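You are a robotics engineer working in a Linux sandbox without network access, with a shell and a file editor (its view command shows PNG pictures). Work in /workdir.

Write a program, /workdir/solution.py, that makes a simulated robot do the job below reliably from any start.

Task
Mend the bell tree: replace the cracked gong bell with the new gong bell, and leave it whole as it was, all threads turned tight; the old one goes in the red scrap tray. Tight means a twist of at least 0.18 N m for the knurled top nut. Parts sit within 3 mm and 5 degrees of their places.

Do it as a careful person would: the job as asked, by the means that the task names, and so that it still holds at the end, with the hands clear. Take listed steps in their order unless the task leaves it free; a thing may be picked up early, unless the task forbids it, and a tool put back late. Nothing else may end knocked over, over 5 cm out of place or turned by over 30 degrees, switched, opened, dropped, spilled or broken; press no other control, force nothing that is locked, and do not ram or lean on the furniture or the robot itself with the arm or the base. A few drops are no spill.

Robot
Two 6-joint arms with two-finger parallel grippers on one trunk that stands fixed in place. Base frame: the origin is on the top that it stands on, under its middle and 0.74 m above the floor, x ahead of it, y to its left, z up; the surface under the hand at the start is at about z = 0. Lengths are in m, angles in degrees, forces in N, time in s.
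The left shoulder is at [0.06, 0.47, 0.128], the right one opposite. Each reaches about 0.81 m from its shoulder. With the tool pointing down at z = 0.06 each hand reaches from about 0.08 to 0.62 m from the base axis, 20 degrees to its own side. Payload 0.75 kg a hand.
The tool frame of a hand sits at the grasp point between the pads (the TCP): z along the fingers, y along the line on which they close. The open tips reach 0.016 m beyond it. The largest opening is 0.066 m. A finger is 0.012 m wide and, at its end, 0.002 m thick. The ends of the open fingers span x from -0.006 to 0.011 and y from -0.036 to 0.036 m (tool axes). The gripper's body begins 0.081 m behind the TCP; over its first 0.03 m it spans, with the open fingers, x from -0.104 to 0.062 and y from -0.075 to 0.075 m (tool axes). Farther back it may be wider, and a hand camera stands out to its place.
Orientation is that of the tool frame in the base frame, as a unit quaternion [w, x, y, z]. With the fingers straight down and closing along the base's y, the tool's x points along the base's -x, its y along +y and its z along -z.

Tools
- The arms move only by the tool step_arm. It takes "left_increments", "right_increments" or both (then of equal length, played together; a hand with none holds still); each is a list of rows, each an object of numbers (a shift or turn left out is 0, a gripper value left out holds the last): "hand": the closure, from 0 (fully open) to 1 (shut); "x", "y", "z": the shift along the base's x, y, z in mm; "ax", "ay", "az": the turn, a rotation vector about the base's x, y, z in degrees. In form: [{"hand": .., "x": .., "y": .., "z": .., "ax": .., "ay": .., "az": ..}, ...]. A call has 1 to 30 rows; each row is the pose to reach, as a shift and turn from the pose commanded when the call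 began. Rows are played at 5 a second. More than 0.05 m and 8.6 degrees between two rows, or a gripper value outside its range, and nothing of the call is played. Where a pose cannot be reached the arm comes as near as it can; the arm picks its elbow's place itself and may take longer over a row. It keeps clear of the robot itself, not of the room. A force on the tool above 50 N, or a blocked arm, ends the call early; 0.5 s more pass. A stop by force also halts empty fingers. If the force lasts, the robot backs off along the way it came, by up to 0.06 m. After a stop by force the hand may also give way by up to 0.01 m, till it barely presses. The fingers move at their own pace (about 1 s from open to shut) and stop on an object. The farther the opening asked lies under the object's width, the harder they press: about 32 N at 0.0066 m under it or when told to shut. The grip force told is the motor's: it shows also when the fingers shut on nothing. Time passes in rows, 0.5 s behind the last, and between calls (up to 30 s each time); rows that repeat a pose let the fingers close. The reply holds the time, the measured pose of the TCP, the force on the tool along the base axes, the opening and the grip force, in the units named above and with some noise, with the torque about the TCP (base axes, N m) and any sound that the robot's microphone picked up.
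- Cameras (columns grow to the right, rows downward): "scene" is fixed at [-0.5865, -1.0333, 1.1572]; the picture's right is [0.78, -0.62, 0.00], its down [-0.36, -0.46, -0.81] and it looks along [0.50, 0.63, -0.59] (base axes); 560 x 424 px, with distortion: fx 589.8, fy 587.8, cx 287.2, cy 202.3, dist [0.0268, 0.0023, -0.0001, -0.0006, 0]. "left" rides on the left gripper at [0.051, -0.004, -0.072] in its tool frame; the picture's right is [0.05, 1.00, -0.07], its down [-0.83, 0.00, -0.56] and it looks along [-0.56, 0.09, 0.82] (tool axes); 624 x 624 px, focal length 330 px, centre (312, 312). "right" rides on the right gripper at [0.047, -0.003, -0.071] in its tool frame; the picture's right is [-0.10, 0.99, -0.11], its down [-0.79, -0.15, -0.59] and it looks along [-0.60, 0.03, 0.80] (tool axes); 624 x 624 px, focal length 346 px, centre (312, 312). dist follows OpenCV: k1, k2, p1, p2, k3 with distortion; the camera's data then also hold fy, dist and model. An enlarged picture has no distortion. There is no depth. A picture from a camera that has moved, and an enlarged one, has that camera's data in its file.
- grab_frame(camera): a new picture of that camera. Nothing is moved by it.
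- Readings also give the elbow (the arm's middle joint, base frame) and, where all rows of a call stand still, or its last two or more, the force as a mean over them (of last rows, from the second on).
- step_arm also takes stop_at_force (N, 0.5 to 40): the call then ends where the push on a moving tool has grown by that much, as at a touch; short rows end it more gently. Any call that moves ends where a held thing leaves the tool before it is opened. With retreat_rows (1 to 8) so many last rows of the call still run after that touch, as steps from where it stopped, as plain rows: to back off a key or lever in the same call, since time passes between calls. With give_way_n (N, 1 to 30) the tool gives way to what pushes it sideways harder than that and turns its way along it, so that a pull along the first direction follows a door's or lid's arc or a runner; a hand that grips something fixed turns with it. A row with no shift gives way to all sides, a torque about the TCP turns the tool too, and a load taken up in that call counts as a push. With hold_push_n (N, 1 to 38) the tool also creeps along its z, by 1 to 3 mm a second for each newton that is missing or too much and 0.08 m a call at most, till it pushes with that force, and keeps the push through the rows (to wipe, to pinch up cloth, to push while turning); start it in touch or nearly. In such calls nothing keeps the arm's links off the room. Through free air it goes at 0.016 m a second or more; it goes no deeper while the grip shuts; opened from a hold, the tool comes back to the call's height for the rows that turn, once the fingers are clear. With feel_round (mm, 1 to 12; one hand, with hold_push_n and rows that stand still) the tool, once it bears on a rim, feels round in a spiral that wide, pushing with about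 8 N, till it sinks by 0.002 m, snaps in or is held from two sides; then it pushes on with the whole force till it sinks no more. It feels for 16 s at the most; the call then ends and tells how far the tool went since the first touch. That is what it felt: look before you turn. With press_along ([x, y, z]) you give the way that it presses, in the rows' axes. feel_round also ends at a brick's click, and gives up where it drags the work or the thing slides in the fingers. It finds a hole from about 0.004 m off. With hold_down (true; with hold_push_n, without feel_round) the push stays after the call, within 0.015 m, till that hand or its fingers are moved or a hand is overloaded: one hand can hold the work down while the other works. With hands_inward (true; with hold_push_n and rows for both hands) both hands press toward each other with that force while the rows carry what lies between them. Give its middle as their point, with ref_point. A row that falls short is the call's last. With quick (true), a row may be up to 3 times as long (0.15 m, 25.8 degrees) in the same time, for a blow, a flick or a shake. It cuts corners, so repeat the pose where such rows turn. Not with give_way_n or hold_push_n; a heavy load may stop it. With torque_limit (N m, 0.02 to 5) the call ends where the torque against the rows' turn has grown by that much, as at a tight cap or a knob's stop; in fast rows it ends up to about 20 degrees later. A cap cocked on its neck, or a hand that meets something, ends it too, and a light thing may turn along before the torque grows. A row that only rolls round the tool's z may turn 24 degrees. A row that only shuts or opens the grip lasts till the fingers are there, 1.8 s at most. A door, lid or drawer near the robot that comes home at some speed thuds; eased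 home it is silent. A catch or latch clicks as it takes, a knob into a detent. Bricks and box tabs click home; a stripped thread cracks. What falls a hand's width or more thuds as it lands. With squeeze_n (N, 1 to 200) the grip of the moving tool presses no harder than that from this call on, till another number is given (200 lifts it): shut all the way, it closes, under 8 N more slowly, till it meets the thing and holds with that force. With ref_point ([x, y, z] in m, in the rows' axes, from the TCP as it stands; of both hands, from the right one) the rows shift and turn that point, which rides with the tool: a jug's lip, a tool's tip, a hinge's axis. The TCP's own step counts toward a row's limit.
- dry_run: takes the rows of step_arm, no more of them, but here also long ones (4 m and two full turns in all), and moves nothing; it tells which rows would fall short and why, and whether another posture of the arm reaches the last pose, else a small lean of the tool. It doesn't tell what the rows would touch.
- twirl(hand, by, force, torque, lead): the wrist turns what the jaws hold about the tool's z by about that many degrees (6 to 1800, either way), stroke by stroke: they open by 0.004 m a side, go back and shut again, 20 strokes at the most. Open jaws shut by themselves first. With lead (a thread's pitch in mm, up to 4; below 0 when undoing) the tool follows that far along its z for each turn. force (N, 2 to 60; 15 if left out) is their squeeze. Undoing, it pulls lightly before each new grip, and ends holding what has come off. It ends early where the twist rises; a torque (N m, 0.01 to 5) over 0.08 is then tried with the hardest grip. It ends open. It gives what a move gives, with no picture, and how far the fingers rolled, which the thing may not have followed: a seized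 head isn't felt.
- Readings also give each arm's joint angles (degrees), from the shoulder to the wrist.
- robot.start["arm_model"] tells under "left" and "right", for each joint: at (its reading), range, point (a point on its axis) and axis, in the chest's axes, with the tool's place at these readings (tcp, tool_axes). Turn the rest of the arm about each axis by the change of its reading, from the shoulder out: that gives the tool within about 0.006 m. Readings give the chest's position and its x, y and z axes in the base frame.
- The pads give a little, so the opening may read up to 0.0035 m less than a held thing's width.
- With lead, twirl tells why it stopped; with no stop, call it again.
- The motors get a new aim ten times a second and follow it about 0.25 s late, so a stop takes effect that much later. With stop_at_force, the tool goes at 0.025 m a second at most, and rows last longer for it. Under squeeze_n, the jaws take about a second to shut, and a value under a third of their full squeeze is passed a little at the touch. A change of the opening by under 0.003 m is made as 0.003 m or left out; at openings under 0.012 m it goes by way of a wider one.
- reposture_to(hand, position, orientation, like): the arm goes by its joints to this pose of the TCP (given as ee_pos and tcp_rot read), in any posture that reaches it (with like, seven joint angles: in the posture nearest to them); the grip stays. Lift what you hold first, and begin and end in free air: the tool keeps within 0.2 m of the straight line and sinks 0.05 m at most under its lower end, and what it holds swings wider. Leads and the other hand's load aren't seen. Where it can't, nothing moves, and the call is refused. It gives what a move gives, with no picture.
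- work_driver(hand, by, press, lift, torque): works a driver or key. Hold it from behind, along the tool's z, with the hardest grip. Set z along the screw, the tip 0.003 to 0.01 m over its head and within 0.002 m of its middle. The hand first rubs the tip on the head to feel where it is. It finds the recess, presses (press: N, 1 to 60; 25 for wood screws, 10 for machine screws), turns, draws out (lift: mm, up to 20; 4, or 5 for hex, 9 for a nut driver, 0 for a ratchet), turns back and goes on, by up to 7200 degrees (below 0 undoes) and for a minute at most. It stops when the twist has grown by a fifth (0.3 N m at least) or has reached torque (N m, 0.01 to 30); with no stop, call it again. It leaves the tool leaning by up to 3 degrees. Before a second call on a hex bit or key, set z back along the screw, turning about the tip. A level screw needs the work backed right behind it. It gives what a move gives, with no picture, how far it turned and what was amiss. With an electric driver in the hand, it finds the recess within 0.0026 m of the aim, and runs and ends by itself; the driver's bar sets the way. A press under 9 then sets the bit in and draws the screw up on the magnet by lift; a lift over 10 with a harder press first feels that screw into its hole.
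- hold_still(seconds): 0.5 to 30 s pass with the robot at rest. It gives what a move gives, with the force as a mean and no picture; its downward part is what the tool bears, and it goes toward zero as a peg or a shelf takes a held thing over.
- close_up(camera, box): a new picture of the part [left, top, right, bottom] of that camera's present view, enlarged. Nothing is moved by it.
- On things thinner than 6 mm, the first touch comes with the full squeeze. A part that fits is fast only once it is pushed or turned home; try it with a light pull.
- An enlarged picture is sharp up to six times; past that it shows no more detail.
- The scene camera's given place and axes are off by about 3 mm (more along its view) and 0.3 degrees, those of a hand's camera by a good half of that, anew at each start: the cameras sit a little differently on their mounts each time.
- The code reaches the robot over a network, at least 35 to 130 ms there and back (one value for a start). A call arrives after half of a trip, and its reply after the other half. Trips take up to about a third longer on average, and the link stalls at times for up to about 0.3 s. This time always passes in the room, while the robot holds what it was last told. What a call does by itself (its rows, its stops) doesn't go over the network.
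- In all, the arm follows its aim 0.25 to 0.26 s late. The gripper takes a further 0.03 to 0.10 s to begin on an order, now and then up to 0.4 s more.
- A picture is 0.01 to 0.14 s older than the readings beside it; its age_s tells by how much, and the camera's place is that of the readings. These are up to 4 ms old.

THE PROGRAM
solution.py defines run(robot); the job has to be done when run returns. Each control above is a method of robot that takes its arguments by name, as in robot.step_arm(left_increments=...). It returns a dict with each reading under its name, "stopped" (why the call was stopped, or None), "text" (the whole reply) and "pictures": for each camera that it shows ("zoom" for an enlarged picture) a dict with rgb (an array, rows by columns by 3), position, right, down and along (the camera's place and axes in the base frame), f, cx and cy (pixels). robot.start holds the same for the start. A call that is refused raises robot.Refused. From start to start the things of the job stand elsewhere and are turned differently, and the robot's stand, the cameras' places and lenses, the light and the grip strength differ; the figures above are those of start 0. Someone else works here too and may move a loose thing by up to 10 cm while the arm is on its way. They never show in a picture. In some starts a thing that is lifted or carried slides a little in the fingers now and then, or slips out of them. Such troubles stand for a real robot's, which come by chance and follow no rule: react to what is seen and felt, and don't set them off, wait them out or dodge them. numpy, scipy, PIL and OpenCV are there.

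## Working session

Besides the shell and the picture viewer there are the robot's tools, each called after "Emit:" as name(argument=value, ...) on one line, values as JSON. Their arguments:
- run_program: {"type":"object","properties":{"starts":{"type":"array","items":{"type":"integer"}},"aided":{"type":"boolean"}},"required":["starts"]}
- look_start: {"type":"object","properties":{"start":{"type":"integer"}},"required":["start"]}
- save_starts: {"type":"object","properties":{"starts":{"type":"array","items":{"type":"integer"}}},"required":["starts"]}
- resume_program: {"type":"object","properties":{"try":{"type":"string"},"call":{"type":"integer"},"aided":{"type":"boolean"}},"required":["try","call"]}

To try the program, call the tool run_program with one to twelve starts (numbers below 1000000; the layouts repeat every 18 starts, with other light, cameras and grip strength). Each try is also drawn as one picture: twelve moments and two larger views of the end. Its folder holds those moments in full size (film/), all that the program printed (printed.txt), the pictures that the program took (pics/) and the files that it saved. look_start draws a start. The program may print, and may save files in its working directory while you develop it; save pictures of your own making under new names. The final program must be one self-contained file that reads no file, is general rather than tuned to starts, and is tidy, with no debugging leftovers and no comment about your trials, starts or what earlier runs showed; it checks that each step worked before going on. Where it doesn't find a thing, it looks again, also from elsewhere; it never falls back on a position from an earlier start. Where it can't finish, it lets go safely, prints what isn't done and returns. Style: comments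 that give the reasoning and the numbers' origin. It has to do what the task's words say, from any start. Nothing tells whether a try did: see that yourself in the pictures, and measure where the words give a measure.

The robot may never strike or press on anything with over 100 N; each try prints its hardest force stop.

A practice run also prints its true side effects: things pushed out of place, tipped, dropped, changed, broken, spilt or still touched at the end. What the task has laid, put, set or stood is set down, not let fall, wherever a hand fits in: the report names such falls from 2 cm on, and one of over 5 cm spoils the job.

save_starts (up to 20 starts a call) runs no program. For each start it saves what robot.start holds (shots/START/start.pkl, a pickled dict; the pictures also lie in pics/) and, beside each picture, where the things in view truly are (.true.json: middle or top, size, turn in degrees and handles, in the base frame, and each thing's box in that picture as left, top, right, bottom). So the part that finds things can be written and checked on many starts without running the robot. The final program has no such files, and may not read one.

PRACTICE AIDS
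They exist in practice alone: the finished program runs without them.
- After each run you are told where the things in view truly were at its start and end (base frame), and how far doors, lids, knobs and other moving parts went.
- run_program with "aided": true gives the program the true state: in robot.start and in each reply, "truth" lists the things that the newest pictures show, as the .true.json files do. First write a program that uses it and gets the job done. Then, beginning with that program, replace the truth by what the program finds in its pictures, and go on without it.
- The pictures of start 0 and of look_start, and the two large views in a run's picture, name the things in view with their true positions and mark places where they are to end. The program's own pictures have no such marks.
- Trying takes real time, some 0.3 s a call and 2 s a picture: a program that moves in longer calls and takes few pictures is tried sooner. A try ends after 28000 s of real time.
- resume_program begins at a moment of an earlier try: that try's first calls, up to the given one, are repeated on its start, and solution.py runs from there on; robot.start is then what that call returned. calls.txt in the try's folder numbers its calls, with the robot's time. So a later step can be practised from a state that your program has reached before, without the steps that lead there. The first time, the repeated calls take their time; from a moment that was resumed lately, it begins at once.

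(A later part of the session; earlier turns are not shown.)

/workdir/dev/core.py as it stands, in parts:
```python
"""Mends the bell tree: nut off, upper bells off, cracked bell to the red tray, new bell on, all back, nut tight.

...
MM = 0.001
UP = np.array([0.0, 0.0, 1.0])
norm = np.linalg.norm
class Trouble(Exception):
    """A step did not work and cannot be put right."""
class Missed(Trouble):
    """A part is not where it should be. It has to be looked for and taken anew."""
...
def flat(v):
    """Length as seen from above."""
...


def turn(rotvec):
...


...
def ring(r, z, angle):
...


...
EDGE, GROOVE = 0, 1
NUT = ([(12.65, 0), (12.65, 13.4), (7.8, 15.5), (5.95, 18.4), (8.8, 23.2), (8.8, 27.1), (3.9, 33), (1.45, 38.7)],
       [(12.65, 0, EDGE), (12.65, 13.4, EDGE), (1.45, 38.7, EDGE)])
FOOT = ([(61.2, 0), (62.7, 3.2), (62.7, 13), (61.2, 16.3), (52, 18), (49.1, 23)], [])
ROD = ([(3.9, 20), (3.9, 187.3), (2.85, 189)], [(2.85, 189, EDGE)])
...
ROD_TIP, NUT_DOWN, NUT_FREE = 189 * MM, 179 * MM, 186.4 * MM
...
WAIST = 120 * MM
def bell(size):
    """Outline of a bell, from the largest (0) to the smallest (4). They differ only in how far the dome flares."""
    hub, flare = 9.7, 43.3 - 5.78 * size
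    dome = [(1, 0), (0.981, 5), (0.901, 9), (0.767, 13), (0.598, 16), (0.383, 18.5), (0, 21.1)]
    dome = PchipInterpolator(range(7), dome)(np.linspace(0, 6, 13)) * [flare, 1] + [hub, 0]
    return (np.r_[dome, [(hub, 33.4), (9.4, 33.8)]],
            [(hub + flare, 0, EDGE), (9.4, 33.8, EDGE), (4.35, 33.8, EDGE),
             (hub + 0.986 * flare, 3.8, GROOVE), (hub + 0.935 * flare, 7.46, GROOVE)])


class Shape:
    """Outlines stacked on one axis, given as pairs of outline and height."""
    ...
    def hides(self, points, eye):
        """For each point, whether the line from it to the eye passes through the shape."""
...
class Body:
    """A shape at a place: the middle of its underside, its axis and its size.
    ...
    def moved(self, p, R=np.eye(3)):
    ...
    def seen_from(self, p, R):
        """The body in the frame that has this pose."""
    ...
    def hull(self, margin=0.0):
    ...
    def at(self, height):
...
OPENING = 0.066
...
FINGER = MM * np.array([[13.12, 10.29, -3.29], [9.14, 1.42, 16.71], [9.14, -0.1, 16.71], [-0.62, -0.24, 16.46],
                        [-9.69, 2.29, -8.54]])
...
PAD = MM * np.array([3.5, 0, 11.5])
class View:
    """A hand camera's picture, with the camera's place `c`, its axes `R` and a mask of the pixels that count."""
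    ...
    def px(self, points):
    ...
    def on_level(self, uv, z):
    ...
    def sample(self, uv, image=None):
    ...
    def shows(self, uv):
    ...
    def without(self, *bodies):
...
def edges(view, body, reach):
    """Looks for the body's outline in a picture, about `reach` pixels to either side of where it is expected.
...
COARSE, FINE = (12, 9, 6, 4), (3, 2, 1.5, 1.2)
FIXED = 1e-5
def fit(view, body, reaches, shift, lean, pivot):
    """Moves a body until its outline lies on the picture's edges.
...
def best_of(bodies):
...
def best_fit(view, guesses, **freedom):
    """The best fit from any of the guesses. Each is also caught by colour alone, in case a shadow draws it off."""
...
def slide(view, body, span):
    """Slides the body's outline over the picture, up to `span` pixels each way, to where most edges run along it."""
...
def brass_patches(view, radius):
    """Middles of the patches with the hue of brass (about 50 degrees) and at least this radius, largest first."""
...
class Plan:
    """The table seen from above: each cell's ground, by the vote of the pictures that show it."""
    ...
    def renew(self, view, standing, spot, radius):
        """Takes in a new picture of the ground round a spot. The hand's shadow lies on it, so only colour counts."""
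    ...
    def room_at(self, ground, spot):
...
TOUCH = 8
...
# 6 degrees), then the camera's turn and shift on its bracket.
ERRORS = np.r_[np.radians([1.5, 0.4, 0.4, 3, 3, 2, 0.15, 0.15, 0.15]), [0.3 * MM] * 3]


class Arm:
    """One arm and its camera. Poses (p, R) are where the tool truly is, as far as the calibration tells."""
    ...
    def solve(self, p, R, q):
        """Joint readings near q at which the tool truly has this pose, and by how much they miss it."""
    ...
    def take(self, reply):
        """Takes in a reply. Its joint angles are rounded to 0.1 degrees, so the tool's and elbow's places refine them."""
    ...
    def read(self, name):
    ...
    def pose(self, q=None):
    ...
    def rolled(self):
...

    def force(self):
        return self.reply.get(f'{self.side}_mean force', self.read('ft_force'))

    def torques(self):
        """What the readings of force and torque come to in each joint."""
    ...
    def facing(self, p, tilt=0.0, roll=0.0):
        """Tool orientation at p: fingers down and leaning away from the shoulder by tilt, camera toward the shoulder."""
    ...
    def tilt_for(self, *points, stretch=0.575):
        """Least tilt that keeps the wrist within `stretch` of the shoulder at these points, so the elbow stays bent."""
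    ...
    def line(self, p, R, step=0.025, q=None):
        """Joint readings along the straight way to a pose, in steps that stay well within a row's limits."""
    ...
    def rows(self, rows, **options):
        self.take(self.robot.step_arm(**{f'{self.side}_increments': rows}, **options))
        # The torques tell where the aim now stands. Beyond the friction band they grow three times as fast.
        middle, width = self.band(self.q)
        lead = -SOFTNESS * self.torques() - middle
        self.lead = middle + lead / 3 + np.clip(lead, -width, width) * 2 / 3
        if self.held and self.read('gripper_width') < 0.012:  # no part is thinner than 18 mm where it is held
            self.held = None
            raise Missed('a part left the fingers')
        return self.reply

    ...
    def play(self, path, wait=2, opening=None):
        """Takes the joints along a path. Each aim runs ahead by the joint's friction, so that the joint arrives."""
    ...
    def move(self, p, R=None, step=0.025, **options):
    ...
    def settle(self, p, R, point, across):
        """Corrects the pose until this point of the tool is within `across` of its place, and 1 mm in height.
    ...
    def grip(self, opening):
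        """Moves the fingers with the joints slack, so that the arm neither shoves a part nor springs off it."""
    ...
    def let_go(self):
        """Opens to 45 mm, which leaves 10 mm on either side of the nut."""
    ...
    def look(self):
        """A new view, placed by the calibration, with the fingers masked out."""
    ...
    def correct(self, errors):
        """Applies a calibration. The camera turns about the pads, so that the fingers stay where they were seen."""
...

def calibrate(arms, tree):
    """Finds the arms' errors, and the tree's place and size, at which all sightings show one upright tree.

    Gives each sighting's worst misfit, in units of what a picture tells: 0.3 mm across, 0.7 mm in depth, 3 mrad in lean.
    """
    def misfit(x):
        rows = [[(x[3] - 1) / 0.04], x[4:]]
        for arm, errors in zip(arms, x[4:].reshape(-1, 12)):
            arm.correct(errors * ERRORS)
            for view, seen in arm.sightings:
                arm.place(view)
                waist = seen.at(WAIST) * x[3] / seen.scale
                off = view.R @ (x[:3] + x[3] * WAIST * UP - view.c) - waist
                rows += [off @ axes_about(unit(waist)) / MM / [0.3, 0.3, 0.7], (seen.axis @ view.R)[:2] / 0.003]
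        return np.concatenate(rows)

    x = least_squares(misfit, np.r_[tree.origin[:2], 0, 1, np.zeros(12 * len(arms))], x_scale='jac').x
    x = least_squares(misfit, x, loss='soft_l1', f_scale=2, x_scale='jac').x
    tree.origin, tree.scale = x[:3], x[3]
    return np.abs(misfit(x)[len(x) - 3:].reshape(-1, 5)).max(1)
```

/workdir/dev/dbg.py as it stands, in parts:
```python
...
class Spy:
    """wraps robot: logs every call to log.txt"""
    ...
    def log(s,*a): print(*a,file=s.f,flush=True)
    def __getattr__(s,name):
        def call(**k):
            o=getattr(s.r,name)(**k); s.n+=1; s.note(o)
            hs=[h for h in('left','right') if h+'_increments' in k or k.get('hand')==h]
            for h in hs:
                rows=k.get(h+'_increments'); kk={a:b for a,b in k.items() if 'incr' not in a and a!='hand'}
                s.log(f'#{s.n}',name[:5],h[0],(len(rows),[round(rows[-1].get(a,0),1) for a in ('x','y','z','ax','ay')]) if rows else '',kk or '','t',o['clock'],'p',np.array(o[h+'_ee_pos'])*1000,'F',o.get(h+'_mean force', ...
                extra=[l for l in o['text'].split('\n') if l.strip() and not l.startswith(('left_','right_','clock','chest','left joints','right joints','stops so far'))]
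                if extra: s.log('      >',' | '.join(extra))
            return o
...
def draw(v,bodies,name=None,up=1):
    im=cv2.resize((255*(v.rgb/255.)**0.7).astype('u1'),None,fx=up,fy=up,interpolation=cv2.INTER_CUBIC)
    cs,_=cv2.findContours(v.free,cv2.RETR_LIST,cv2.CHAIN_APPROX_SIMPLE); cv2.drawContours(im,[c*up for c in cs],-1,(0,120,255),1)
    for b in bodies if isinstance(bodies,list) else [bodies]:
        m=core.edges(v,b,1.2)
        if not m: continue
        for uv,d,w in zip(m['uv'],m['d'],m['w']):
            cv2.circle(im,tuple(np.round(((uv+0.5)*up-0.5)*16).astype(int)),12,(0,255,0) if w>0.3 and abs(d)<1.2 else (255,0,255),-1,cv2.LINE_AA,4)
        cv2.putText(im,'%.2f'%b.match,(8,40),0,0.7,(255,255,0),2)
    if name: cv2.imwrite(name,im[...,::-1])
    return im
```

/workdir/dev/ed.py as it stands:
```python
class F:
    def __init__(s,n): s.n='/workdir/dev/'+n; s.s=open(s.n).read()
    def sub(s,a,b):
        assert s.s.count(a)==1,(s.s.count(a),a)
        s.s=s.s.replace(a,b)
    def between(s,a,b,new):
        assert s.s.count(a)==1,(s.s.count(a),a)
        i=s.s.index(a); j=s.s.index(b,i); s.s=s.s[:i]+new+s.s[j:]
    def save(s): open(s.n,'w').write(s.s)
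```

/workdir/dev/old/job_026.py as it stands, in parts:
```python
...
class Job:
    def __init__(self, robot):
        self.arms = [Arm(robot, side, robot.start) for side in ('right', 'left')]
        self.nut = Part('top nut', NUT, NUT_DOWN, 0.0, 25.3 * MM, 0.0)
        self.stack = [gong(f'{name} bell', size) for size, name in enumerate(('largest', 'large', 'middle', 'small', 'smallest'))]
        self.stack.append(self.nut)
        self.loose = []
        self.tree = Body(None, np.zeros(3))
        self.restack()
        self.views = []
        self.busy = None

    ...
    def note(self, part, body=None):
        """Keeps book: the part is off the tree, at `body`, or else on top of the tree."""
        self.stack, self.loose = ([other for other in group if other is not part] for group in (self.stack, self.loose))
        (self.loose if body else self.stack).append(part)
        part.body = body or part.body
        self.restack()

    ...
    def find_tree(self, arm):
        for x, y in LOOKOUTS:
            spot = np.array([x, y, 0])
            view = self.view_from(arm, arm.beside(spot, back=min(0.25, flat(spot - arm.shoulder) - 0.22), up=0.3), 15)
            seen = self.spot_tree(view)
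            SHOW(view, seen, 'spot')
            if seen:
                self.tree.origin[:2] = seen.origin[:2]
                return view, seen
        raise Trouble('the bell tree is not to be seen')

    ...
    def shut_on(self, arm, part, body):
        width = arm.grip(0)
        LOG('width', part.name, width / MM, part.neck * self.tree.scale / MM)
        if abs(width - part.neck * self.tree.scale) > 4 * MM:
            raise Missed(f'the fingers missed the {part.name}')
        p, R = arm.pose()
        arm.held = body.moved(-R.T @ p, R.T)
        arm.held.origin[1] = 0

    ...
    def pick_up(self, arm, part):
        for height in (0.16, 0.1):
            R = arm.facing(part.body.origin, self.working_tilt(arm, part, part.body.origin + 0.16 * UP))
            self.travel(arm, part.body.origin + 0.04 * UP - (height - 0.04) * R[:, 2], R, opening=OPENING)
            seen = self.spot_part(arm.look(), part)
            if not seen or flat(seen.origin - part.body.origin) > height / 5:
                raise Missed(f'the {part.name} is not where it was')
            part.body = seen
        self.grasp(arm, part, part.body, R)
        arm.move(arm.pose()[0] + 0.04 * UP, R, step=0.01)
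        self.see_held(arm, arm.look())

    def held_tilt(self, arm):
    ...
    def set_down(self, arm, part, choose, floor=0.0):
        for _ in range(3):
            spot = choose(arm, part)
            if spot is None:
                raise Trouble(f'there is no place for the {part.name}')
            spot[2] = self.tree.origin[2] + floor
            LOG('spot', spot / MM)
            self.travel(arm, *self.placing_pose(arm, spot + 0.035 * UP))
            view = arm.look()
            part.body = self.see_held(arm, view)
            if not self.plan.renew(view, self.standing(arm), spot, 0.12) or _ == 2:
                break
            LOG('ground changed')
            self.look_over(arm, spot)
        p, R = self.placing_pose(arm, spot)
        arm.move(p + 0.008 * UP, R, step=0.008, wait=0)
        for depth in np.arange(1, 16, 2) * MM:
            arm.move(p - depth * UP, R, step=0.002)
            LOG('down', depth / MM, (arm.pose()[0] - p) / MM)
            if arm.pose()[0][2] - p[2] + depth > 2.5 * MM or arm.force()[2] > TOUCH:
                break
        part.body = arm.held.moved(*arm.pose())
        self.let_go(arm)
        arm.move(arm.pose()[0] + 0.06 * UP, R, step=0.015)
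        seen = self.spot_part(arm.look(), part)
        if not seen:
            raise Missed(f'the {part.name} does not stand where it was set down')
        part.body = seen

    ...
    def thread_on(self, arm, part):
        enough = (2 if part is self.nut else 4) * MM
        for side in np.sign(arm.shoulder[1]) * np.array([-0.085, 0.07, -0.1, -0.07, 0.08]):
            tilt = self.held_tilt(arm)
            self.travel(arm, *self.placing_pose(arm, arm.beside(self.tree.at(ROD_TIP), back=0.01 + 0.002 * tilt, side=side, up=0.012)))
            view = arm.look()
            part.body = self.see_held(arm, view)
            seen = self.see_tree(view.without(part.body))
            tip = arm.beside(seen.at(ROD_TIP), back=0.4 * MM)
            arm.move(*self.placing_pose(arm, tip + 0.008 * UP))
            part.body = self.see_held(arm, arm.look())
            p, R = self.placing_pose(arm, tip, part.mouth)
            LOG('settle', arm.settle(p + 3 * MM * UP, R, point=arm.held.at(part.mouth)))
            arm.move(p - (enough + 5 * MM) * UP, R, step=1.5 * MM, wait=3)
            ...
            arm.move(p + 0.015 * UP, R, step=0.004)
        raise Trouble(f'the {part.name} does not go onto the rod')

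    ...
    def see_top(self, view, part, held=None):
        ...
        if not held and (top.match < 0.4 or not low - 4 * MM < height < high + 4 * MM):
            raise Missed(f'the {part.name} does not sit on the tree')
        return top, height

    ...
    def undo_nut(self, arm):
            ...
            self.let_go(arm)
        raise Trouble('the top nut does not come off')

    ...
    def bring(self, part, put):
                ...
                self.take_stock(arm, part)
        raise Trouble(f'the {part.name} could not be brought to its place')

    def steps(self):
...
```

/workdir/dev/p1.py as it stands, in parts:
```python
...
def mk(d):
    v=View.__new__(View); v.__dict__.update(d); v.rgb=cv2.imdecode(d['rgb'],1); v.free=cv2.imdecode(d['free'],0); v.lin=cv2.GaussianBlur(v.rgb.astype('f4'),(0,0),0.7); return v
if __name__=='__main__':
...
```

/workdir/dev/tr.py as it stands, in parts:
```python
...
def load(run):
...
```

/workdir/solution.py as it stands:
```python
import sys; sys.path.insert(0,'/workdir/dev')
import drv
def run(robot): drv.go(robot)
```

```bash
cd /workdir; cat > dev/job.py <<'EOF'
from core import *  # DEV
LOG, SHOW = print, lambda *a: None  # DEV


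# --------------------------------------------------------------------------------------------------------- The job

# Where the hand takes its calibration pictures, as seen from its shoulder: short of the tree, to its left, height,
# tilt, roll. Each joint gets a spread of angles, and the fingertips stay 2 cm over the tree.
SURVEY = [(0.12, 0, 0.29, 5, 0), (0.03, 0.03, 0.28, 0, 50), (0.03, -0.03, 0.28, 0, -50), (0.02, 0, 0.265, 0, 0),
          (0.10, 0.07, 0.25, 15, 0), (0.17, 0, 0.17, 20, 0), (0.16, -0.02, 0.22, 35, 0), (0.08, -0.08, 0.25, 5, 0)]
# Places to look at in a search. A picture covers 0.2 m round each, so together they span what the hands reach.
LOOKOUTS = np.array([(0.28, 0, 0), (0.28, -0.2, 0), (0.28, 0.2, 0), (0.1, -0.18, 0), (0.1, 0.18, 0),
                     (0.4, -0.1, 0), (0.4, 0.1, 0), (0.33, -0.35, 0), (0.33, 0.35, 0)])
# The gripper's body, camera and wrist as a box in the tool frame, and the post at the middle of the robot's stand.
HAND = (-0.104, -0.075, -0.25), (0.075, 0.075, -0.06)
POST = ring(0.04, np.arange(0, 0.2, 0.02)[:, None], np.arange(12) * np.pi / 6).reshape(-1, 3)
TRAY_FLOOR = 6 * MM
# A stroke runs between these angles of the last joint, just short of its limits. It moves the nut by about 1.1 mm.
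STROKE = 155


class Part:
    """A part of the tree.

    `seat` is the height of its underside on the tree. From there, `ledge` is the height that the fingertips have to
    stay above, and `mouth` the height at which its bore begins. `neck` is the opening that a grip on it reads.
    """

    def __init__(self, name, outline, seat, ledge, mouth, neck):
        self.name, self.outline, self.seat = name, outline, seat
        self.ledge, self.mouth, self.neck = ledge, mouth, neck
        # From above, a bell's grooves are easily taken for its rim, so by itself it is fitted without them.
        self.shape = Shape([((outline[0], [circle for circle in outline[1] if circle[2] == EDGE]), 0)])
        self.radius = self.shape.r.max()
        self.body = None  # where it was last seen while off the tree


def gong(name, size):
    """Each bell stands on the hub of the one below, 27 mm higher, and is held by its own hub."""
    return Part(name, bell(size), (37.5 + 27.03 * size) * MM, ledge=21.1 * MM, mouth=6.7 * MM, neck=19.4 * MM)


class Job:
    def __init__(self, robot):
        self.arms = [Arm(robot, side) for side in ('left', 'right')]
        self.busy = None  # the arm that is over the work; the other one waits at home
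        self.views = []
        self.nut = Part('top nut', NUT, NUT_DOWN, ledge=0.0, mouth=0.0, neck=25.3 * MM)
        names = 'largest', 'large', 'middle', 'small', 'smallest'
        self.stack = [gong(f'{name} bell', size) for size, name in enumerate(names)] + [self.nut]
        self.loose = []
        self.tree = Body(self.shape_with(self.stack), np.zeros(3))
        self.plan = None
        self.steps = None  # what is left to do

    def shape_with(self, parts, rod=True):
        rod = [(ROD, 0)] if rod and self.nut not in parts else []
        return Shape([(FOOT, 0)] + rod + [(part.outline, part.seat) for part in parts])

    def note(self, part, body=None):
        """Keeps book: the part is off the tree, at `body`, or else on top of the tree."""
        (self.stack if part in self.stack else self.loose).remove(part)
        (self.loose if body else self.stack).append(part)
        part.body = body
        self.tree.shape = self.shape_with(self.stack)

    # Getting about

    def clear_height(self, arm):
        """Height of the tool at which the fingertips, or the part in them, pass about 2 cm over the tree."""
        return self.tree.at(self.tree.shape.top)[2] + (0.052 if arm.held else 0.035)

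    def travel(self, arm, p, R, **options):
        """Goes to a pose by a way that passes over the tree and over the things on the table."""
        if self.busy not in (None, arm):
            self.go_home(self.busy)
        self.busy = arm
        here, attitude = arm.pose()
        near = flat(np.linspace(here, p, 20) - self.tree.origin).min() < 0.19  # the radii of the hand and the foot
        level = self.clear_height(arm) if near else self.tree.origin[2] + 0.16
        path = [arm.q]
        for corner, attitude in ((here, attitude), (p, R)):
            if corner[2] < level - 0.01 and flat(p - here) > 0.03:
                corner = np.r_[corner[:2], level]
                if not arm.held and arm.solve(corner, attitude, path[-1])[1] > MM:
                    attitude = arm.facing(corner, arm.tilt_for(corner))
                path += arm.line(corner, attitude, q=path[-1])
        arm.play(path[1:] + arm.line(p, R, q=path[-1]), **options)

    def go_home(self, arm):
        home = arm.shoulder * [1, 0.94, 0] + [0.2, 0, 0.3]
        self.travel(arm, home, arm.facing(home), wait=0)
        self.busy = None

    def draw_back(self, arm):
        """Takes the hand straight up. Fingers that are shut on nothing open only there, so they knock nothing over."""
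        if arm.read('gripper_width') > 4 * MM and arm.read('grip_force') > 5:
            arm.let_go()
        p = arm.pose()[0]
        p[2] = max(p[2], self.clear_height(arm))
        arm.move(p, arm.facing(p, arm.tilt_for(p, stretch=0.6), arm.rolled()), step=0.015)
        arm.move(p, arm.facing(p, arm.tilt_for(p)), opening=0.05)

    def view_from(self, arm, p, tilt=0, roll=0):
        self.travel(arm, p, arm.facing(p, max(tilt, arm.tilt_for(p)), roll))
        self.views.append((arm, arm.look()))
        return self.views[-1][1]

    def view_of(self, arm, place, side):
        """A picture of the table round a place, from a hand that stays 0.18 m or more out from its shoulder."""
        return self.view_from(arm, arm.beside(place, min(0.08, flat(place - arm.shoulder) - 0.18), side, 0.28))

    def arm_for(self, place):
        """The arm that gets to a place on the table without reaching across the tree."""
        return min(self.arms, key=lambda arm: 2 * flat(place - arm.shoulder) - flat(self.tree.origin - arm.shoulder))

    # Finding the tree

    def spot_tree(self, view):
        """Finds the tree anywhere in a picture, trusting the camera's place only roughly."""
        shape, scale, unshaded = self.tree.shape, self.tree.scale, view.unshaded()
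        places = [view.on_level(uv, height) - 0.11 * UP
                  for uv in brass_patches(view, 6)[:3] for height in (0.08, 0.11, 0.14)]
        guesses = [slide(view, Body(shape, place, UP, scale), 50)
                   for place in places + [self.tree.origin] if flat(place) < 0.7]
        best = None
        for _ in range(4):
            found = [fit(view, fit(unshaded, guess, (12, 8, 5), 0.05, 0.03, WAIST), (4, *FINE), 0.02, 0.1, WAIST)
                     for guess in guesses]
            seen = best_of(body for body in found if body.shown > 0.5 and flat(body.axis) < 0.25)
            if not seen or best and seen.match < best.match + 0.01:
                break
            # A fit that is one bell off looks nearly as good. So try one bell up and down, and nearer and farther
            # along the line of sight to the apex of the cone that the rims lie on.
            best = seen
            apex = best.at(0.285) - view.c
            guesses = [best.moved(k * way) for way in (0.06 * apex, 0.12 * apex, 0.027 * best.axis) for k in (-1, 1)]
        SHOW(view, best, 'spot')
        return best if best and best.match > 0.25 else None

    def find_tree(self, arm):
        for place in LOOKOUTS:
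            view = self.view_from(arm, arm.beside(place, min(0.25, flat(place - arm.shoulder) - 0.22), up=0.3), 15)
            seen = self.spot_tree(view)
            if seen:
                self.tree.origin[:2] = seen.at(WAIST)[:2]
                return view, seen
        raise Trouble('the bell tree is not to be seen')

    def sight_tree(self, arm):
        """Looks at the tree from all the survey's poses. True if six or more of the sightings agree."""
        view, seen = self.find_tree(arm)
        arm.sightings = [(view, seen.seen_from(view.c, view.R.T))]
        matches = [seen.match]
        for back, side, up, tilt, roll in SURVEY:
            view = self.view_from(arm, arm.beside(self.tree.origin * [1, 1, 0], back, side, up), tilt, roll)
            seen = self.spot_tree(view)
            if seen:
                self.tree.origin[:2] = seen.at(WAIST)[:2]
                arm.sightings.append((view, seen.seen_from(view.c, view.R.T)))
                matches.append(seen.match)
        arm.clarity = np.median(matches)
        while len(arm.sightings) >= 6:
            tree, misfits = calibrate([arm], self.tree)
            LOG('cal', arm.side, np.array(matches), misfits, tree.origin / MM, round(tree.scale, 4), np.degrees(arm.offsets))
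            if misfits.max() < MISFIT:
                self.tree = tree
                return True
            del arm.sightings[misfits.argmax()]
        arm.correct(0 * ERRORS)
        return False

    def survey(self):
        """Calibrates both arms on the tree and draws the plan of the table."""
        for arm in self.arms[::-1]:
            self.go_home(arm)
        for _ in range(3):
            self.views = []
            for arm in self.arms:
                if not self.sight_tree(arm):
                    break
                for x, y in ((0.33, 0.3), (0.08, 0.26)):  # the ground on the arm's own side, far and near
                    self.view_from(arm, np.array([x, y * np.sign(arm.shoulder[1]), 0.32]))
            else:
                self.tree, misfits = calibrate(self.arms, self.tree)
                LOG('both', self.tree.origin / MM, round(self.tree.scale, 4), misfits)
                if misfits.max() < 1.5 * MISFIT:
                    self.plan = Plan([arm.place(view) for arm, view in self.views], self.tree)
                    return
        raise Trouble('the pictures of the bell tree do not agree')

    def cracked_bell(self):
        """The size of the cracked bell. It is tarnished, to about 0.6 of the others' brightness."""
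        shades = []
        for part in self.stack[:-1]:
            rim = ring(part.radius, part.seat + 5 * MM, np.arange(60) * np.pi / 30)
            samples = []
            for view, _ in self.arms[0].sightings + self.arms[1].sightings:
                points = rim[~self.tree.shape.hides(rim, (view.c - self.tree.origin) / self.tree.scale)]
                uv = view.px(self.tree.origin + self.tree.scale * points)
                if view.shows(uv).any():
                    samples.append(np.median(view.sample(uv[None, view.shows(uv)])[..., 0]))
            shades.append(np.median(samples))
        LOG('shades', np.array(shades))
        if min(shades) > 0.8 * np.median(shades):
            raise Trouble('no bell on the tree looks cracked')
        return int(np.argmin(shades))

    def see_tree(self, view, shape=None):
        """Measures the tree near its known place. Its height is held until the fit has caught the right bells."""
        tree = Body(shape or self.tree.shape, self.tree.origin, UP, self.tree.scale)
        guesses = [tree, tree.moved((slide(view, tree, 25).at(WAIST) - tree.origin) * [1, 1, 0])]
        guesses = [fit(first, guess, (*COARSE, 3), [5 * MM, 5 * MM, FIXED], FIXED, WAIST)
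                   for first in (view, view.unshaded()) for guess in guesses]
        seen = best_of(fit(view, guess, (2, *FINE[1:]), 5 * MM, 0.002, WAIST) for guess in guesses)
        SHOW(view, seen, 'tree', self.tree)
        LOG('tree', round(seen.match, 2), round(seen.match / view.clarity, 2), round(seen.shown, 2), seen.at(ROD_TIP) / MM, seen.axis[:2] * 57)
        if seen.match < 0.55 * view.clarity:
            raise Missed('the tree does not look as it should')
        self.tree.origin[:2] = seen.at(WAIST)[:2]
        return seen

    def see_top(self, view, part):
        """Checks that the part sits on the rod, on top of all that belongs under it, and measures it there."""
        under = self.shape_with([other for other in self.stack if other is not part], rod=False)
        rest = self.see_tree(view.without(Body(part.shape, self.tree.at(part.seat), UP, self.tree.scale)), under)
        guesses = [Body(part.shape, rest.at(part.seat + rise * MM), rest.axis, rest.scale) for rise in (-2, 0, 2)]
        top = best_of(fit(view, guess, (6, 4, *FINE), [MM, MM, 3 * MM], 0.01, 0) for guess in guesses)
        height = (top.origin - rest.origin) @ rest.axis / rest.scale
        SHOW(view, [rest, top], 'top')
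        LOG('top', part.name, round(rest.match, 2), round(top.match, 2), 'height', round(height / MM, 2), round(part.seat / MM, 2), (top.origin - rest.at(height)) / MM, top.axis[:2] * 57)
        low, high = (NUT_DOWN, NUT_FREE + MM) if part is self.nut else (part.seat, part.seat)
        # An outline matches the bare rod and the bells behind it by 0.2 at most. The task allows 3 mm.
        if top.match < 0.33 or not low - 3 * MM < height < high + 3 * MM:
            raise Missed(f'the {part.name} does not sit on the tree')
        if part is self.nut:
            part.seat = height
        self.note(part)
        return top

    # Finding the other parts

    def spot_part(self, view, part, place):
        """Finds the part standing on the table or in a tray, within 0.2 m of a place."""
        view = view.without(self.tree)
        level = self.tree.origin[2]
        others = [other.body.origin for other in self.loose if other is not part]
        # The nut is too small for its outline to tell its distance, so it is taken to stand at the table's level.
        shift = [0.02, 0.02, FIXED if part is self.nut else 4 * MM]
        patches = [view.on_level(uv, level + 0.015) - 0.012 * UP for uv in brass_patches(view, 4)[:6]]
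        found = []
        for origin in [part.body.origin] + patches:
            if flat(origin - place) < 0.2:
                body = Body(part.shape, origin, UP, self.tree.scale)
                body = best_fit(view, (body, slide(view, body, 25)), shift=shift, lean=0.01, pivot=0.015)
                if (body.match > 0.42 and body.shown > 0.6 and abs(body.origin[2] - level) < 0.015
                        and all(flat(body.origin - other) > 0.025 for other in others)):
                    found.append(body)
        seen = max(found, key=lambda body: body.match - flat(body.origin - part.body.origin), default=None)
        SHOW(view, seen, 'part', part.body)
        LOG('part', part.name, seen and (round(seen.match, 2), seen.origin / MM))
        return seen

    def find_part(self, part):
        """Searches outward from the part's last place. Two views must agree, which a drawing on the leaflet won't."""
        last = part.body.origin * [1, 1, 0]
        found = []
        for place in sorted([last, *LOOKOUTS], key=lambda place: flat(place - last)):
            for side in (0.03, -0.03):
                seen = self.spot_part(self.view_of(self.arm_for(place), place, side), part, place)
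                if seen:
                    if any(flat(seen.origin - other.origin) < 8 * MM for other in found):
                        return seen
                    found.append(seen)
        raise Trouble(f'the {part.name} is nowhere to be seen upright')

    def see_held(self, arm):
        """Measures how the part sits in the fingers, where it may have slid or swung. Gives it and the view."""
        view = arm.look()
        p, R = arm.pose(view.q)
        slips = np.array([(0, 0, 0), (0, 4, 0), (3, 2, 0), (-3, 2, 0), (0, 0, 0.12), (0, 0, -0.12)])  # mm, mm, radians
        for spread in (1, 3):
            guesses = [arm.held.moved(-PAD).moved(PAD + [x * MM, 0, z * MM], turn([0, swing, 0])).moved(p, R)
                       for x, z, swing in slips * spread]
            seen = best_fit(view, guesses, shift=3 * MM, lean=0.1, pivot=0.02)
            SHOW(view, seen, 'held')
            LOG('held', round(seen.match, 2), (seen.seen_from(p, R).origin - arm.held.origin) / MM, (seen.seen_from(p, R).axis - arm.held.axis) * 57, seen.seen_from(p, R).origin / MM)
            if seen.match > 0.42:
                arm.held = seen.seen_from(p, R)
                return seen, view
        return None, view

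    def check_held(self, arm, part):
        seen, view = self.see_held(arm)
        if not seen:
            raise Missed(f'the {part.name} does not sit right in the fingers')
        part.body = seen
        return view

    # Taking

    def hover_height(self, part):
        """Height of the tool at which the part, held 16 mm below it, clears the rod by 12 mm."""
        return self.tree.at(ROD_TIP + part.ledge)[2] + 0.028

    def working_tilt(self, arm, part, *points):
        """The tilt to hold a part at, so that it can be taken over the rod. The nut needs the hand upright to turn."""
        top = np.r_[self.tree.origin[:2], self.hover_height(part)]
        return arm.tilt_for(top, *points, stretch=0.6 if part is self.nut else 0.58)

    def shut_on(self, arm, part, body):
        width = arm.grip(0)
        LOG('width', part.name, width / MM, part.neck * self.tree.scale / MM)
        if abs(width - part.neck * self.tree.scale) > 4 * MM:  # the pads give by up to 3.5 mm
            raise Missed(f'the fingers missed the {part.name}')
        arm.held = body.seen_from(*arm.pose())
        arm.held.origin[1] = 0

    def grasp(self, arm, part, body, R):
        """Lowers the fingers until their lowest corner is just over the part's ledge, and shuts them."""
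        pad, gap = (PAD * [0.6, 1, 1], 2.5 * MM) if part is self.nut else (PAD, 1.5 * MM)
        p = body.at(part.ledge) + (((pad - FINGER) @ R[2]).max() + gap) * UP - R @ pad
        arm.move(p + 0.015 * UP, R, wait=0, opening=0.045)
        arm.move(p, R, step=5 * MM)
        arm.settle(p, R, pad, 0.6 * MM)
        self.shut_on(arm, part, body)

    def draw_up(self, arm, part):
        p, R = arm.pose()
        self.note(part, arm.held.moved(p, R))
        arm.move(np.r_[p[:2], self.hover_height(part)], R, step=5 * MM)
        self.check_held(arm, part)

    def lift_off(self, arm, part):
        R = arm.facing(self.tree.origin, self.working_tilt(arm, part))
        self.travel(arm, self.tree.at(ROD_TIP) + 0.04 * UP, R, opening=0.05)
        seen = self.see_tree(arm.look())
        self.grasp(arm, part, Body(part.shape, seen.at(part.seat), seen.axis, seen.scale), R)
        self.draw_up(arm, part)

    def approach(self, arm, part):
        """The plainest orientation for picking a part up that keeps the hand 1 cm off the tree and the post."""
        place = part.body.origin
        least = self.working_tilt(arm, part, place + 0.16 * UP)
        choices = [turn(UP * np.radians(yaw)) @ arm.facing(place, tilt)
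                   for tilt in (least, max(least, 30)) for yaw in (0, 45, -45, 90, -90, 135, -135)]

        def clearance(R):
            points = (np.r_[self.tree.hull(), POST] - part.body.at(part.ledge + 0.018)) @ R
            return min(0.01, norm(points - np.clip(points, *HAND), axis=1).min())

        LOG('approach', least, np.array([clearance(R) for R in choices]) / MM)
        return max(choices, key=clearance)

    def pick_up(self, arm, part):
        """Takes a part from the table. It is looked at twice on the way down, as someone may move it meanwhile."""
        R = self.approach(arm, part)
        for distance in (0.12, 0.06):
            self.travel(arm, part.body.origin + 0.04 * UP - distance * R[:, 2], R, opening=OPENING)
            seen = self.spot_part(arm.look(), part, part.body.origin)
            if not seen or flat(seen.origin - part.body.origin) > 0.02:
                raise Missed(f'the {part.name} is not where it was')
            part.body = seen
        self.grasp(arm, part, part.body, R)
        arm.move(arm.pose()[0] + 0.04 * UP, R, step=0.01)
        self.check_held(arm, part)

    # Putting

    def placing_pose(self, arm, target, height=0.0):
        """The tool's pose that stands the held part upright, with this height of it at the target."""
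        R = arm.facing(target, arm.held_tilt())
        R = turn(np.cross(R @ arm.held.axis, UP)) @ R
        return target - R @ arm.held.at(height), R

    def free_room(self, arm, part):
        """For each cell of the plan, the room to spare if this arm parks the part there."""
        plan = self.plan
        reach, x = plan.distance(arm.shoulder), plan.places[..., 0]
        limits = [plan.room(Plan.BARE) - part.radius,
                  plan.distance(self.tree.origin) - 0.15, flat(plan.places) - 0.15,  # the hand's body by tree and post
                  reach - 0.18, 0.44 - reach, x + 0.02, 0.4 - x]  # where the hand works upright, ahead of the robot
        # The open fingers stand 0.03 m out from the part's middle.
        limits += [plan.distance(other.body.origin) - other.radius - max(part.radius, 0.03)
                   for other in self.loose if other is not part]
        return np.min(limits, axis=0)

    def spot_on(self, ground, arm, part):
        """The middle of the red tray's floor, or else the spot of bare table nearest the front with 2 cm to spare."""
        if ground == Plan.RED:
            return np.r_[self.plan.best(self.plan.room(ground))[:2], self.tree.origin[2] + TRAY_FLOOR]
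        merit = np.minimum(self.free_room(arm, part), 0.02) - 0.01 * self.plan.places[..., 0]
        return np.r_[self.plan.best(merit)[:2], self.tree.origin[2]]

    def renew_plan(self, arm, view, place, radius):
        standing = [self.tree] + [part.body for part in self.loose]
        if arm.held:
            standing.append(arm.held.moved(*arm.pose()))
        self.plan.renew(view, standing, place, radius)

    def look_over(self, arm, place):
        """Brings the plan up to date round a place, from both sides, since a held part hides the picture's middle."""
        for side in (-0.14, 0.14):
            self.renew_plan(arm, self.view_of(arm, place, side), place, 0.2)

    def set_down(self, arm, part, ground):
        """Stands the held part on ground of this kind, after a look that the spot is still good."""
        for _ in range(4):
            spot = self.spot_on(ground, arm, part)
            needed = part.radius + (0.015 if ground == Plan.RED else 0)
            LOG('spot', spot / MM, (self.plan.room_at(ground, spot) - needed) / MM)
            if self.plan.room_at(ground, spot) < needed:
                raise Missed(f'there is no place for the {part.name}')
            self.travel(arm, *self.placing_pose(arm, spot + 0.035 * UP))
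            self.renew_plan(arm, self.see_held(arm)[1], spot, 0.12)
            LOG('room', (self.plan.room_at(ground, spot) - needed) / MM)
            if self.plan.room_at(ground, spot) >= needed:
                break
            self.look_over(arm, spot)
        else:
            raise Missed(f'the place for the {part.name} keeps changing')
        p, R = self.placing_pose(arm, spot)
        arm.move(p + 8 * MM * UP, R, step=8 * MM, wait=0)
        # The part stands once the hand stays 2.5 mm above its aim, or the force shows a touch.
        for depth in np.arange(1, 16, 2) * MM:
            arm.move(p - depth * UP, R, step=2 * MM)
            LOG('down', depth / MM, (arm.pose()[0] - p) / MM)
            if arm.pose()[0][2] - p[2] + depth > 2.5 * MM or arm.force()[2] > TOUCH:
                break
        part.body = arm.held.moved(*arm.pose())
        arm.let_go()
        arm.move(arm.pose()[0] + 0.06 * UP, R, step=0.015)
        seen = self.spot_part(arm.look(), part, spot)
        if not seen:
            raise Missed(f'the {part.name} does not stand where it was set down')
        part.body = seen

    def thread_on(self, arm, part):
        """Lowers the held part until the rod is in its bore. Gives the tree as it was measured."""
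        # The nut meets its thread 2.6 mm down. A part that rests on the rod's tip does not sink at all.
        enough = (2 if part is self.nut else 4) * MM
        for side in np.sign(arm.shoulder[1]) * np.array([-0.085, 0.07, -0.1, -0.07, 0.08]):
            # Over the rod the part would hide the tree, so both are measured from beside it.
            beside = arm.beside(self.tree.at(ROD_TIP), 0.01 + 0.002 * arm.held_tilt(), side, 0.012)
            self.travel(arm, *self.placing_pose(arm, beside))
            view = self.check_held(arm, part)
            seen = self.see_tree(view.without(part.body))
            tip = arm.beside(seen.at(ROD_TIP), back=0.4 * MM)  # the hand swings out that much as it begins to sink
            arm.move(*self.placing_pose(arm, tip + 8 * MM * UP))
            self.check_held(arm, part)
            p, R = self.placing_pose(arm, tip, part.mouth)
            arm.settle(p + 3 * MM * UP, R, arm.held.at(part.mouth), 0.35 * MM)
            arm.move(p - (enough + 5 * MM) * UP, R, step=1.5 * MM, wait=3)
            for feel in (False, True):
                if feel:
                    arm.play([arm.q])
                    arm.rows([{}] * 2, hold_push_n=3, feel_round=3, press_along=[0, 0, -1])
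                LOG('sunk', part.name, arm.side, round(arm.held_tilt()), feel, (arm.held.moved(*arm.pose()).at(part.mouth) - tip) / MM)
                if arm.held.moved(*arm.pose()).at(part.mouth)[2] < tip[2] - enough:
                    return seen
            arm.move(p + 0.015 * UP, R, step=4 * MM)
        raise Missed(f'the {part.name} does not go onto the rod')

    # The nut

    def reach_nut(self, arm):
        """Brings the open fingers to either side of the nut's knob, and measures the nut from there."""
        R = arm.facing(self.tree.origin)
        self.travel(arm, arm.beside(self.tree.at(self.nut.seat), back=0.06, up=0.03), R, opening=0.05)
        arm.move(self.see_top(arm.look(), self.nut).origin + 0.02 * UP, R, step=0.015)
        return self.see_top(arm.look(), self.nut)

    def take_nut(self, arm, nut, roll, depth):
        """Grips the nut with the hand rolled this far and the nut's underside `depth` beyond the grasp point.

        The nut has to be on the axis of the last joint, or the stroke would rock the tree.
        """
        point = np.array([0.2 * MM, 0, depth])
        if flat(arm.pose()[0] - nut.origin) > 5 * MM:
            arm.move(nut.origin + depth * UP)
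        arm.roll(roll)
        R = arm.pose()[1]
        R = turn(np.cross(R[:, 2], -UP)) @ R
        arm.settle(nut.origin - R @ point, R, point, 0.5 * MM)
        self.shut_on(arm, self.nut, nut)

    def nut_lifts(self, arm):
        """Pulls with 5.5 N, under half the tree's weight. A free nut rises by a centimetre."""
        before = arm.pose()[0][2]
        arm.roll(push=-5.5, wait=4)
        LOG('pull', (arm.pose()[0][2] - before) / MM)
        if arm.pose()[0][2] > before + 3 * MM:
            self.see_held(arm)  # it may be the fingers that slid
            LOG('pulled', (arm.held.moved(*arm.pose()).origin[2] - self.tree.at(NUT_FREE)[2]) / MM)
            if arm.held.moved(*arm.pose()).origin[2] > self.tree.at(NUT_FREE + 2 * MM)[2]:
                return True
        arm.roll(push=1)
        return False

    def undo_nut(self, arm):
        """Turns the nut off its thread. Its height after each stroke tells whether it has followed."""
        nut = self.reach_nut(arm)
        for stroke in range(14):
            # Toward the end it is held farther out, so that it stands proud of the fingertips and can be set down.
            self.take_nut(arm, nut, STROKE, (13 if self.nut.seat < NUT_DOWN + 3 * MM else 18) * MM)
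            if self.nut.seat < NUT_DOWN + 0.6 * MM:
                if stroke > 3:
                    break
                # A push keeps the foot from turning on the table while the nut breaks loose.
                arm.roll(STROKE - 40, push=5 + 2 * stroke, wait=0)
            arm.roll(-STROKE, push=2.5)
            if self.nut.seat > NUT_FREE - 1.8 * MM and self.nut_lifts(arm):
                self.draw_up(arm, self.nut)
                arm.move(arm.beside(arm.pose()[0], back=0.08))
                arm.roll(0)
                return
            arm.let_go()
            nut = self.see_top(arm.look(), self.nut)
        raise Trouble('the top nut does not come off')

    def turn_down(self, arm, stroke):
        """One stroke that does the nut up. True if it ended tight."""
        if self.nut.seat > NUT_DOWN + 2 * MM:
            # The nut cannot come to its seat in this stroke. At the thread's start it needs a push to catch.
            arm.roll(STROKE, push=min(5 + stroke, 9) if self.nut.seat > NUT_FREE - MM else 3)
            LOG('twist', round(-arm.torques()[5], 2))
            return False
        twists = [0.0] * 5
        while arm.rolled() < STROKE - 15:
            step, push = (30, 4) if twists[-1] < 0.1 else (10, 6)
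            arm.roll(arm.rolled() + step, push, wait=0)
            twists.append(-arm.torques()[5])
            # Twice the 0.18 N m asked for covers the reading's friction. The foot begins to turn on the table at about
            # that twist, so a twist that stays well over the mark for 60 degrees counts too.
            if np.mean(twists[-2:]) > 0.37 or np.mean(twists[-6:]) > 0.26:
                LOG('twists', np.array(twists[5:]))
                return True
        LOG('twists', np.array(twists[5:]))
        return False

    # The steps. Each begins from wherever its part is, so it can be run again after a mishap.

    def take_off(self, part):
        if part in self.loose:
            return
        arm = self.arm_for(self.tree.origin)
        if part is self.nut:
            self.undo_nut(arm)
        else:
            if self.free_room(arm, part).max() < 0.01:
                arm = max(self.arms, key=lambda arm: self.free_room(arm, part).max())
            self.lift_off(arm, part)
        self.set_down(arm, part, Plan.BARE)

    def find_tray(self, part):
        for place in LOOKOUTS:
            room = self.plan.room(Plan.RED)
            if room.max() > part.radius + 0.015:
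                return self.plan.best(room)
            arm = self.arm_for(place)
            self.renew_plan(arm, self.view_of(arm, place, 0), place, 0.2)
        raise Trouble('the red tray is not to be seen')

    def scrap(self, part):
        if part in self.loose and self.plan.room_at(Plan.RED, part.body.origin) > 0.8 * part.radius:
            return
        arm = self.arm_for(self.find_tray(part))
        (self.pick_up if part in self.loose else self.lift_off)(arm, part)
        self.set_down(arm, part, Plan.RED)

    def put_on(self, part):
        if part in self.stack:
            return
        arm = self.arm_for(part.body.origin)
        self.pick_up(arm, part)
        p, R = self.placing_pose(arm, self.thread_on(arm, part).at(part.seat))
        p[:2] = arm.pose()[0][:2]
        arm.move(p + 5 * MM * UP, R, step=4 * MM, wait=0)
        for depth in (3, 7, 11):  # the aim goes beyond the seat until the soft joints have brought the bell there
            arm.move(p - depth * MM * UP, R, step=2 * MM)
            LOG('seat', (arm.pose()[0] - p) / MM)
            if arm.pose()[0][2] < p[2] + 1.5 * MM:
                break
        arm.let_go()
        self.note(part)
        arm.move(np.r_[p[:2], self.clear_height(arm)], R, step=0.015)
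        self.see_top(arm.look(), part)

    def fasten(self, part):
        arm = self.arm_for(self.tree.origin)
        if part in self.loose:
            self.pick_up(arm, part)
            if abs(arm.held_tilt()) > 10:
                raise Missed('the top nut is not held straight enough to be turned')
            self.thread_on(arm, part)
            arm.roll(60, push=5.5)
            arm.let_go()
            part.seat = NUT_FREE
            nut = self.see_top(arm.look(), part)
        else:
            nut = self.reach_nut(arm)
        jammed = 0
        for stroke in range(16):
            self.take_nut(arm, nut, -STROKE, 13 * MM)
            tight = self.turn_down(arm, stroke)
            arm.let_go()
            nut = self.see_top(arm.look(), part)
            if tight and part.seat < NUT_DOWN + 1.5 * MM:
                self.draw_back(arm)
                return
            jammed += tight
            if jammed > 1:
                break
        self.draw_back(arm)
        self.undo_nut(arm)
        raise Missed('the top nut did not run down its thread')

    # The whole

    def empty_hand(self, arm):
        """Parks a part that is off the tree, lets go of one that is on it, and draws back."""
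        for part in self.loose:
            if arm.held and arm.held.shape is part.shape:
                self.set_down(arm, part, Plan.BARE)
        self.draw_back(arm)

    def take_stock(self, arm, part):
        """Finds out where the tree and the part are after a mishap."""
        if part in self.stack:
            self.note(part, Body(part.shape, self.tree.origin))
        self.empty_hand(arm)
        for search in (False, True):
            if search:
                self.find_tree(arm)
            view = self.view_from(arm, arm.beside(self.tree.origin, back=0.07, up=0.27))
            seen = self.spot_tree(view)
            if seen:
                self.tree.origin[:2] = seen.at(WAIST)[:2]
                break
        try:
            self.see_top(view, part)
        except Missed:
            part.body = self.find_part(part)

    def persist(self, step, part):
        for attempt in range(6):
            try:
                if attempt:
                    self.take_stock(self.busy, part)
                step(part)
                return
            except Missed as miss:
                print(f'Looking again: {miss}.')
                LOG('MISSED', miss)
        raise Trouble(f'the {part.name} could not be brought to its place')

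    def prepare(self):
        """Lists the steps, once all that they need has been found, so that the tree is not taken apart in vain."""
        self.survey()
        size = self.cracked_bell()
        old, new, above = self.stack[size], gong('new bell', size), self.stack[size + 1:-1]
        old.name = 'cracked bell'
        # The search for the new bell begins in the green spares tray or, if none shows, at the tree.
        merit = self.plan.room(Plan.GREEN) - 0.02 * self.plan.distance(self.tree.origin)
        new.body = Body(new.shape, self.plan.best(merit))
        new.body = self.find_part(new)
        self.loose.append(new)
        self.find_tray(old)
        self.steps = ([(self.take_off, part) for part in [self.nut] + above[::-1]] + [(self.scrap, old)]
                      + [(self.put_on, part) for part in [new] + above] + [(self.fasten, self.nut)])

    def mend(self):
        self.prepare()
        while self.steps:
            self.persist(*self.steps[0])
            del self.steps[0]

    def undone(self):
        if self.steps is None:
            return 'all of the job'
        return ', '.join(f'{step.__name__.replace("_", " ")} the {part.name}' for step, part in self.steps)


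def run(robot):
    job = Job(robot)
    try:
        job.mend()
        print('The new bell is on the tree, the top nut is tight and the cracked bell lies in the red tray.')
    except (Trouble, robot.Refused) as trouble:
        print(f'Stopped: {trouble}. Not done: {job.undone()}.')
    try:
        if job.busy:
            job.empty_hand(job.busy)
            job.go_home(job.busy)
    except (Trouble, robot.Refused) as trouble:
        print(f'The hand is not clear of the work: {trouble}.')
EOF
python3 - <<'EOF'
import sys; sys.path.insert(0,'/workdir/dev')
from ed import F
f=F('core.py')
f.sub('''    def force(self):''','''    def held_tilt(self):
        """The tilt of the hand at which the held part is upright."""
        return np.degrees(np.arctan2(*-self.held.axis[[0, 2]]))

    def force(self):''')
f.between('def calibrate(arms, tree):','    def misfit(x):','''def calibrate(arms, tree):
    """Corrects the arms so that all their sightings show one upright tree. Gives that tree and each sighting's misfit.

    A misfit counts in units of what one picture tells: 0.3 mm across, 0.7 mm in depth and 0.003 radians in lean.
    """
''')
f.sub('''    tree.origin, tree.scale = x[:3], x[3]
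    return np.abs(misfit(x)[len(x) - 3:].reshape(-1, 5)).max(1)''','''    return Body(tree.shape, x[:3], UP, x[3]), np.abs(misfit(x)[len(x) - 3:].reshape(-1, 5)).max(1)''')
f.sub('''[0.3 * MM] * 3]
''','''[0.3 * MM] * 3]
# A sighting that is off by more than this many times its own scatter has been fitted to the wrong edges.
MISFIT = 6
''')
f.save()
EOF
cat > dev/drv.py <<'EOF'
import sys; sys.path.insert(0,'/workdir/dev')
import job, core, dbg, pickle, cv2, traceback, copy, numpy as np
def save(j,name):
    rs=[a.robot for a in j.arms]; vs=j.views; j.views=[]; ss=[a.sightings for a in j.arms]
    for a in j.arms: a.robot=None; a.sightings=[]
    pickle.dump(j,open(name,'wb'))
    for a,r,s in zip(j.arms,rs,ss): a.robot=r; a.sightings=s
    j.views=vs
_init=core.View.__init__
def init(s,p): _init(s,p); s.raw=np.array(p['rgb'],'u1')
core.View.__init__=init
def go(robot,resume=None,stop=99,then=None):
    R=dbg.Spy(robot); job.LOG=R.log; n=[0]
    def show(v,b,tag,extra=None):
        d=dict(v.__dict__); d['rgb']=cv2.imencode('.png',d.pop('raw'))[1]; d['free']=cv2.imencode('.png',v.free)[1]
        pickle.dump((R.n,tag,d,b,extra,dict(R.truth)),open('views.pkl','ab'))
        n[0]+=1; dbg.draw(v,b or [],f'v{R.n:04d}_{n[0]}_{tag}.jpg')
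    job.SHOW=show
    def mend(j):
        i=0
        if resume:
            j.__dict__.update(pickle.load(open(f'/workdir/runs/{resume[0]}/s{resume[1]}.pkl','rb')).__dict__); i=resume[1]
            j.steps=[(getattr(j,s.__name__),p) for s,p in j.steps]
            r=R.hold_still(seconds=0.5)
            for a in j.arms: a.robot=R; a.take(r)
        else:
            save(j,'s_.pkl'); j.prepare()
        if then: then(j,R)
        while j.steps and i<stop:
            save(j,f's{i}.pkl'); R.log('=== step',i,'after call',R.n,j.steps[0][0].__name__,j.steps[0][1].name)
            j.persist(*j.steps[0]); del j.steps[0]; i+=1
    job.Job.mend=mend
    try: job.run(R)
    except Exception: R.log(traceback.format_exc()); print(traceback.format_exc()[-300:])
EOF
python3 - <<'EOF'
import sys; sys.path.insert(0,'/workdir/dev')
from ed import F
f=F('dbg.py'); f.sub("m['d'],m['w']","m['gap'],m['clear']"); f.save()
f=F('p1.py'); f.sub("v.lin=cv2.GaussianBlur(v.rgb.astype('f4'),(0,0),0.7); return v","v.rgb=cv2.GaussianBlur(v.rgb.astype('f4'),(0,0),0.7); v.f=np.ravel(v.f)[0]; v.clarity=d.get('clarity',0.5); return v"); f.save()
EOF
cat > dev/build.py <<'EOF'
import re,sys
core=open('/workdir/dev/core.py').read(); job=open('/workdir/dev/job.py').read()
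lines=[l for l in job.split('\n') if not l.endswith('# DEV') and not re.match(r'\s*(LOG|SHOW)\(',l)]
out=core.rstrip('\n')+'\n'+'\n'.join(lines)
open(sys.argv[1] if len(sys.argv)>1 else '/workdir/solution.py','w').write(out)
for i,l in enumerate(out.split('\n'),1):
    if len(l)>120: print('long',i,len(l),l[:60])
compile(out,'solution.py','exec'); print(out.count('\n'),'lines')
EOF
python3 dev/build.py /tmp/sol.py; python3 -m pyflakes /tmp/sol.py 2>&1 | head; df -h /workdir | tail -1; du -sh runs
```

```text
long 482 122         """Takes in a reply. Its joint angles are rounded to
long 527 121         """Tool orientation at p: fingers down and leaning a
1365 lines
python3.13: No module named pyflakes
/dev/vda        252G  6.4G   75G   8% /
4.9G	runs
```

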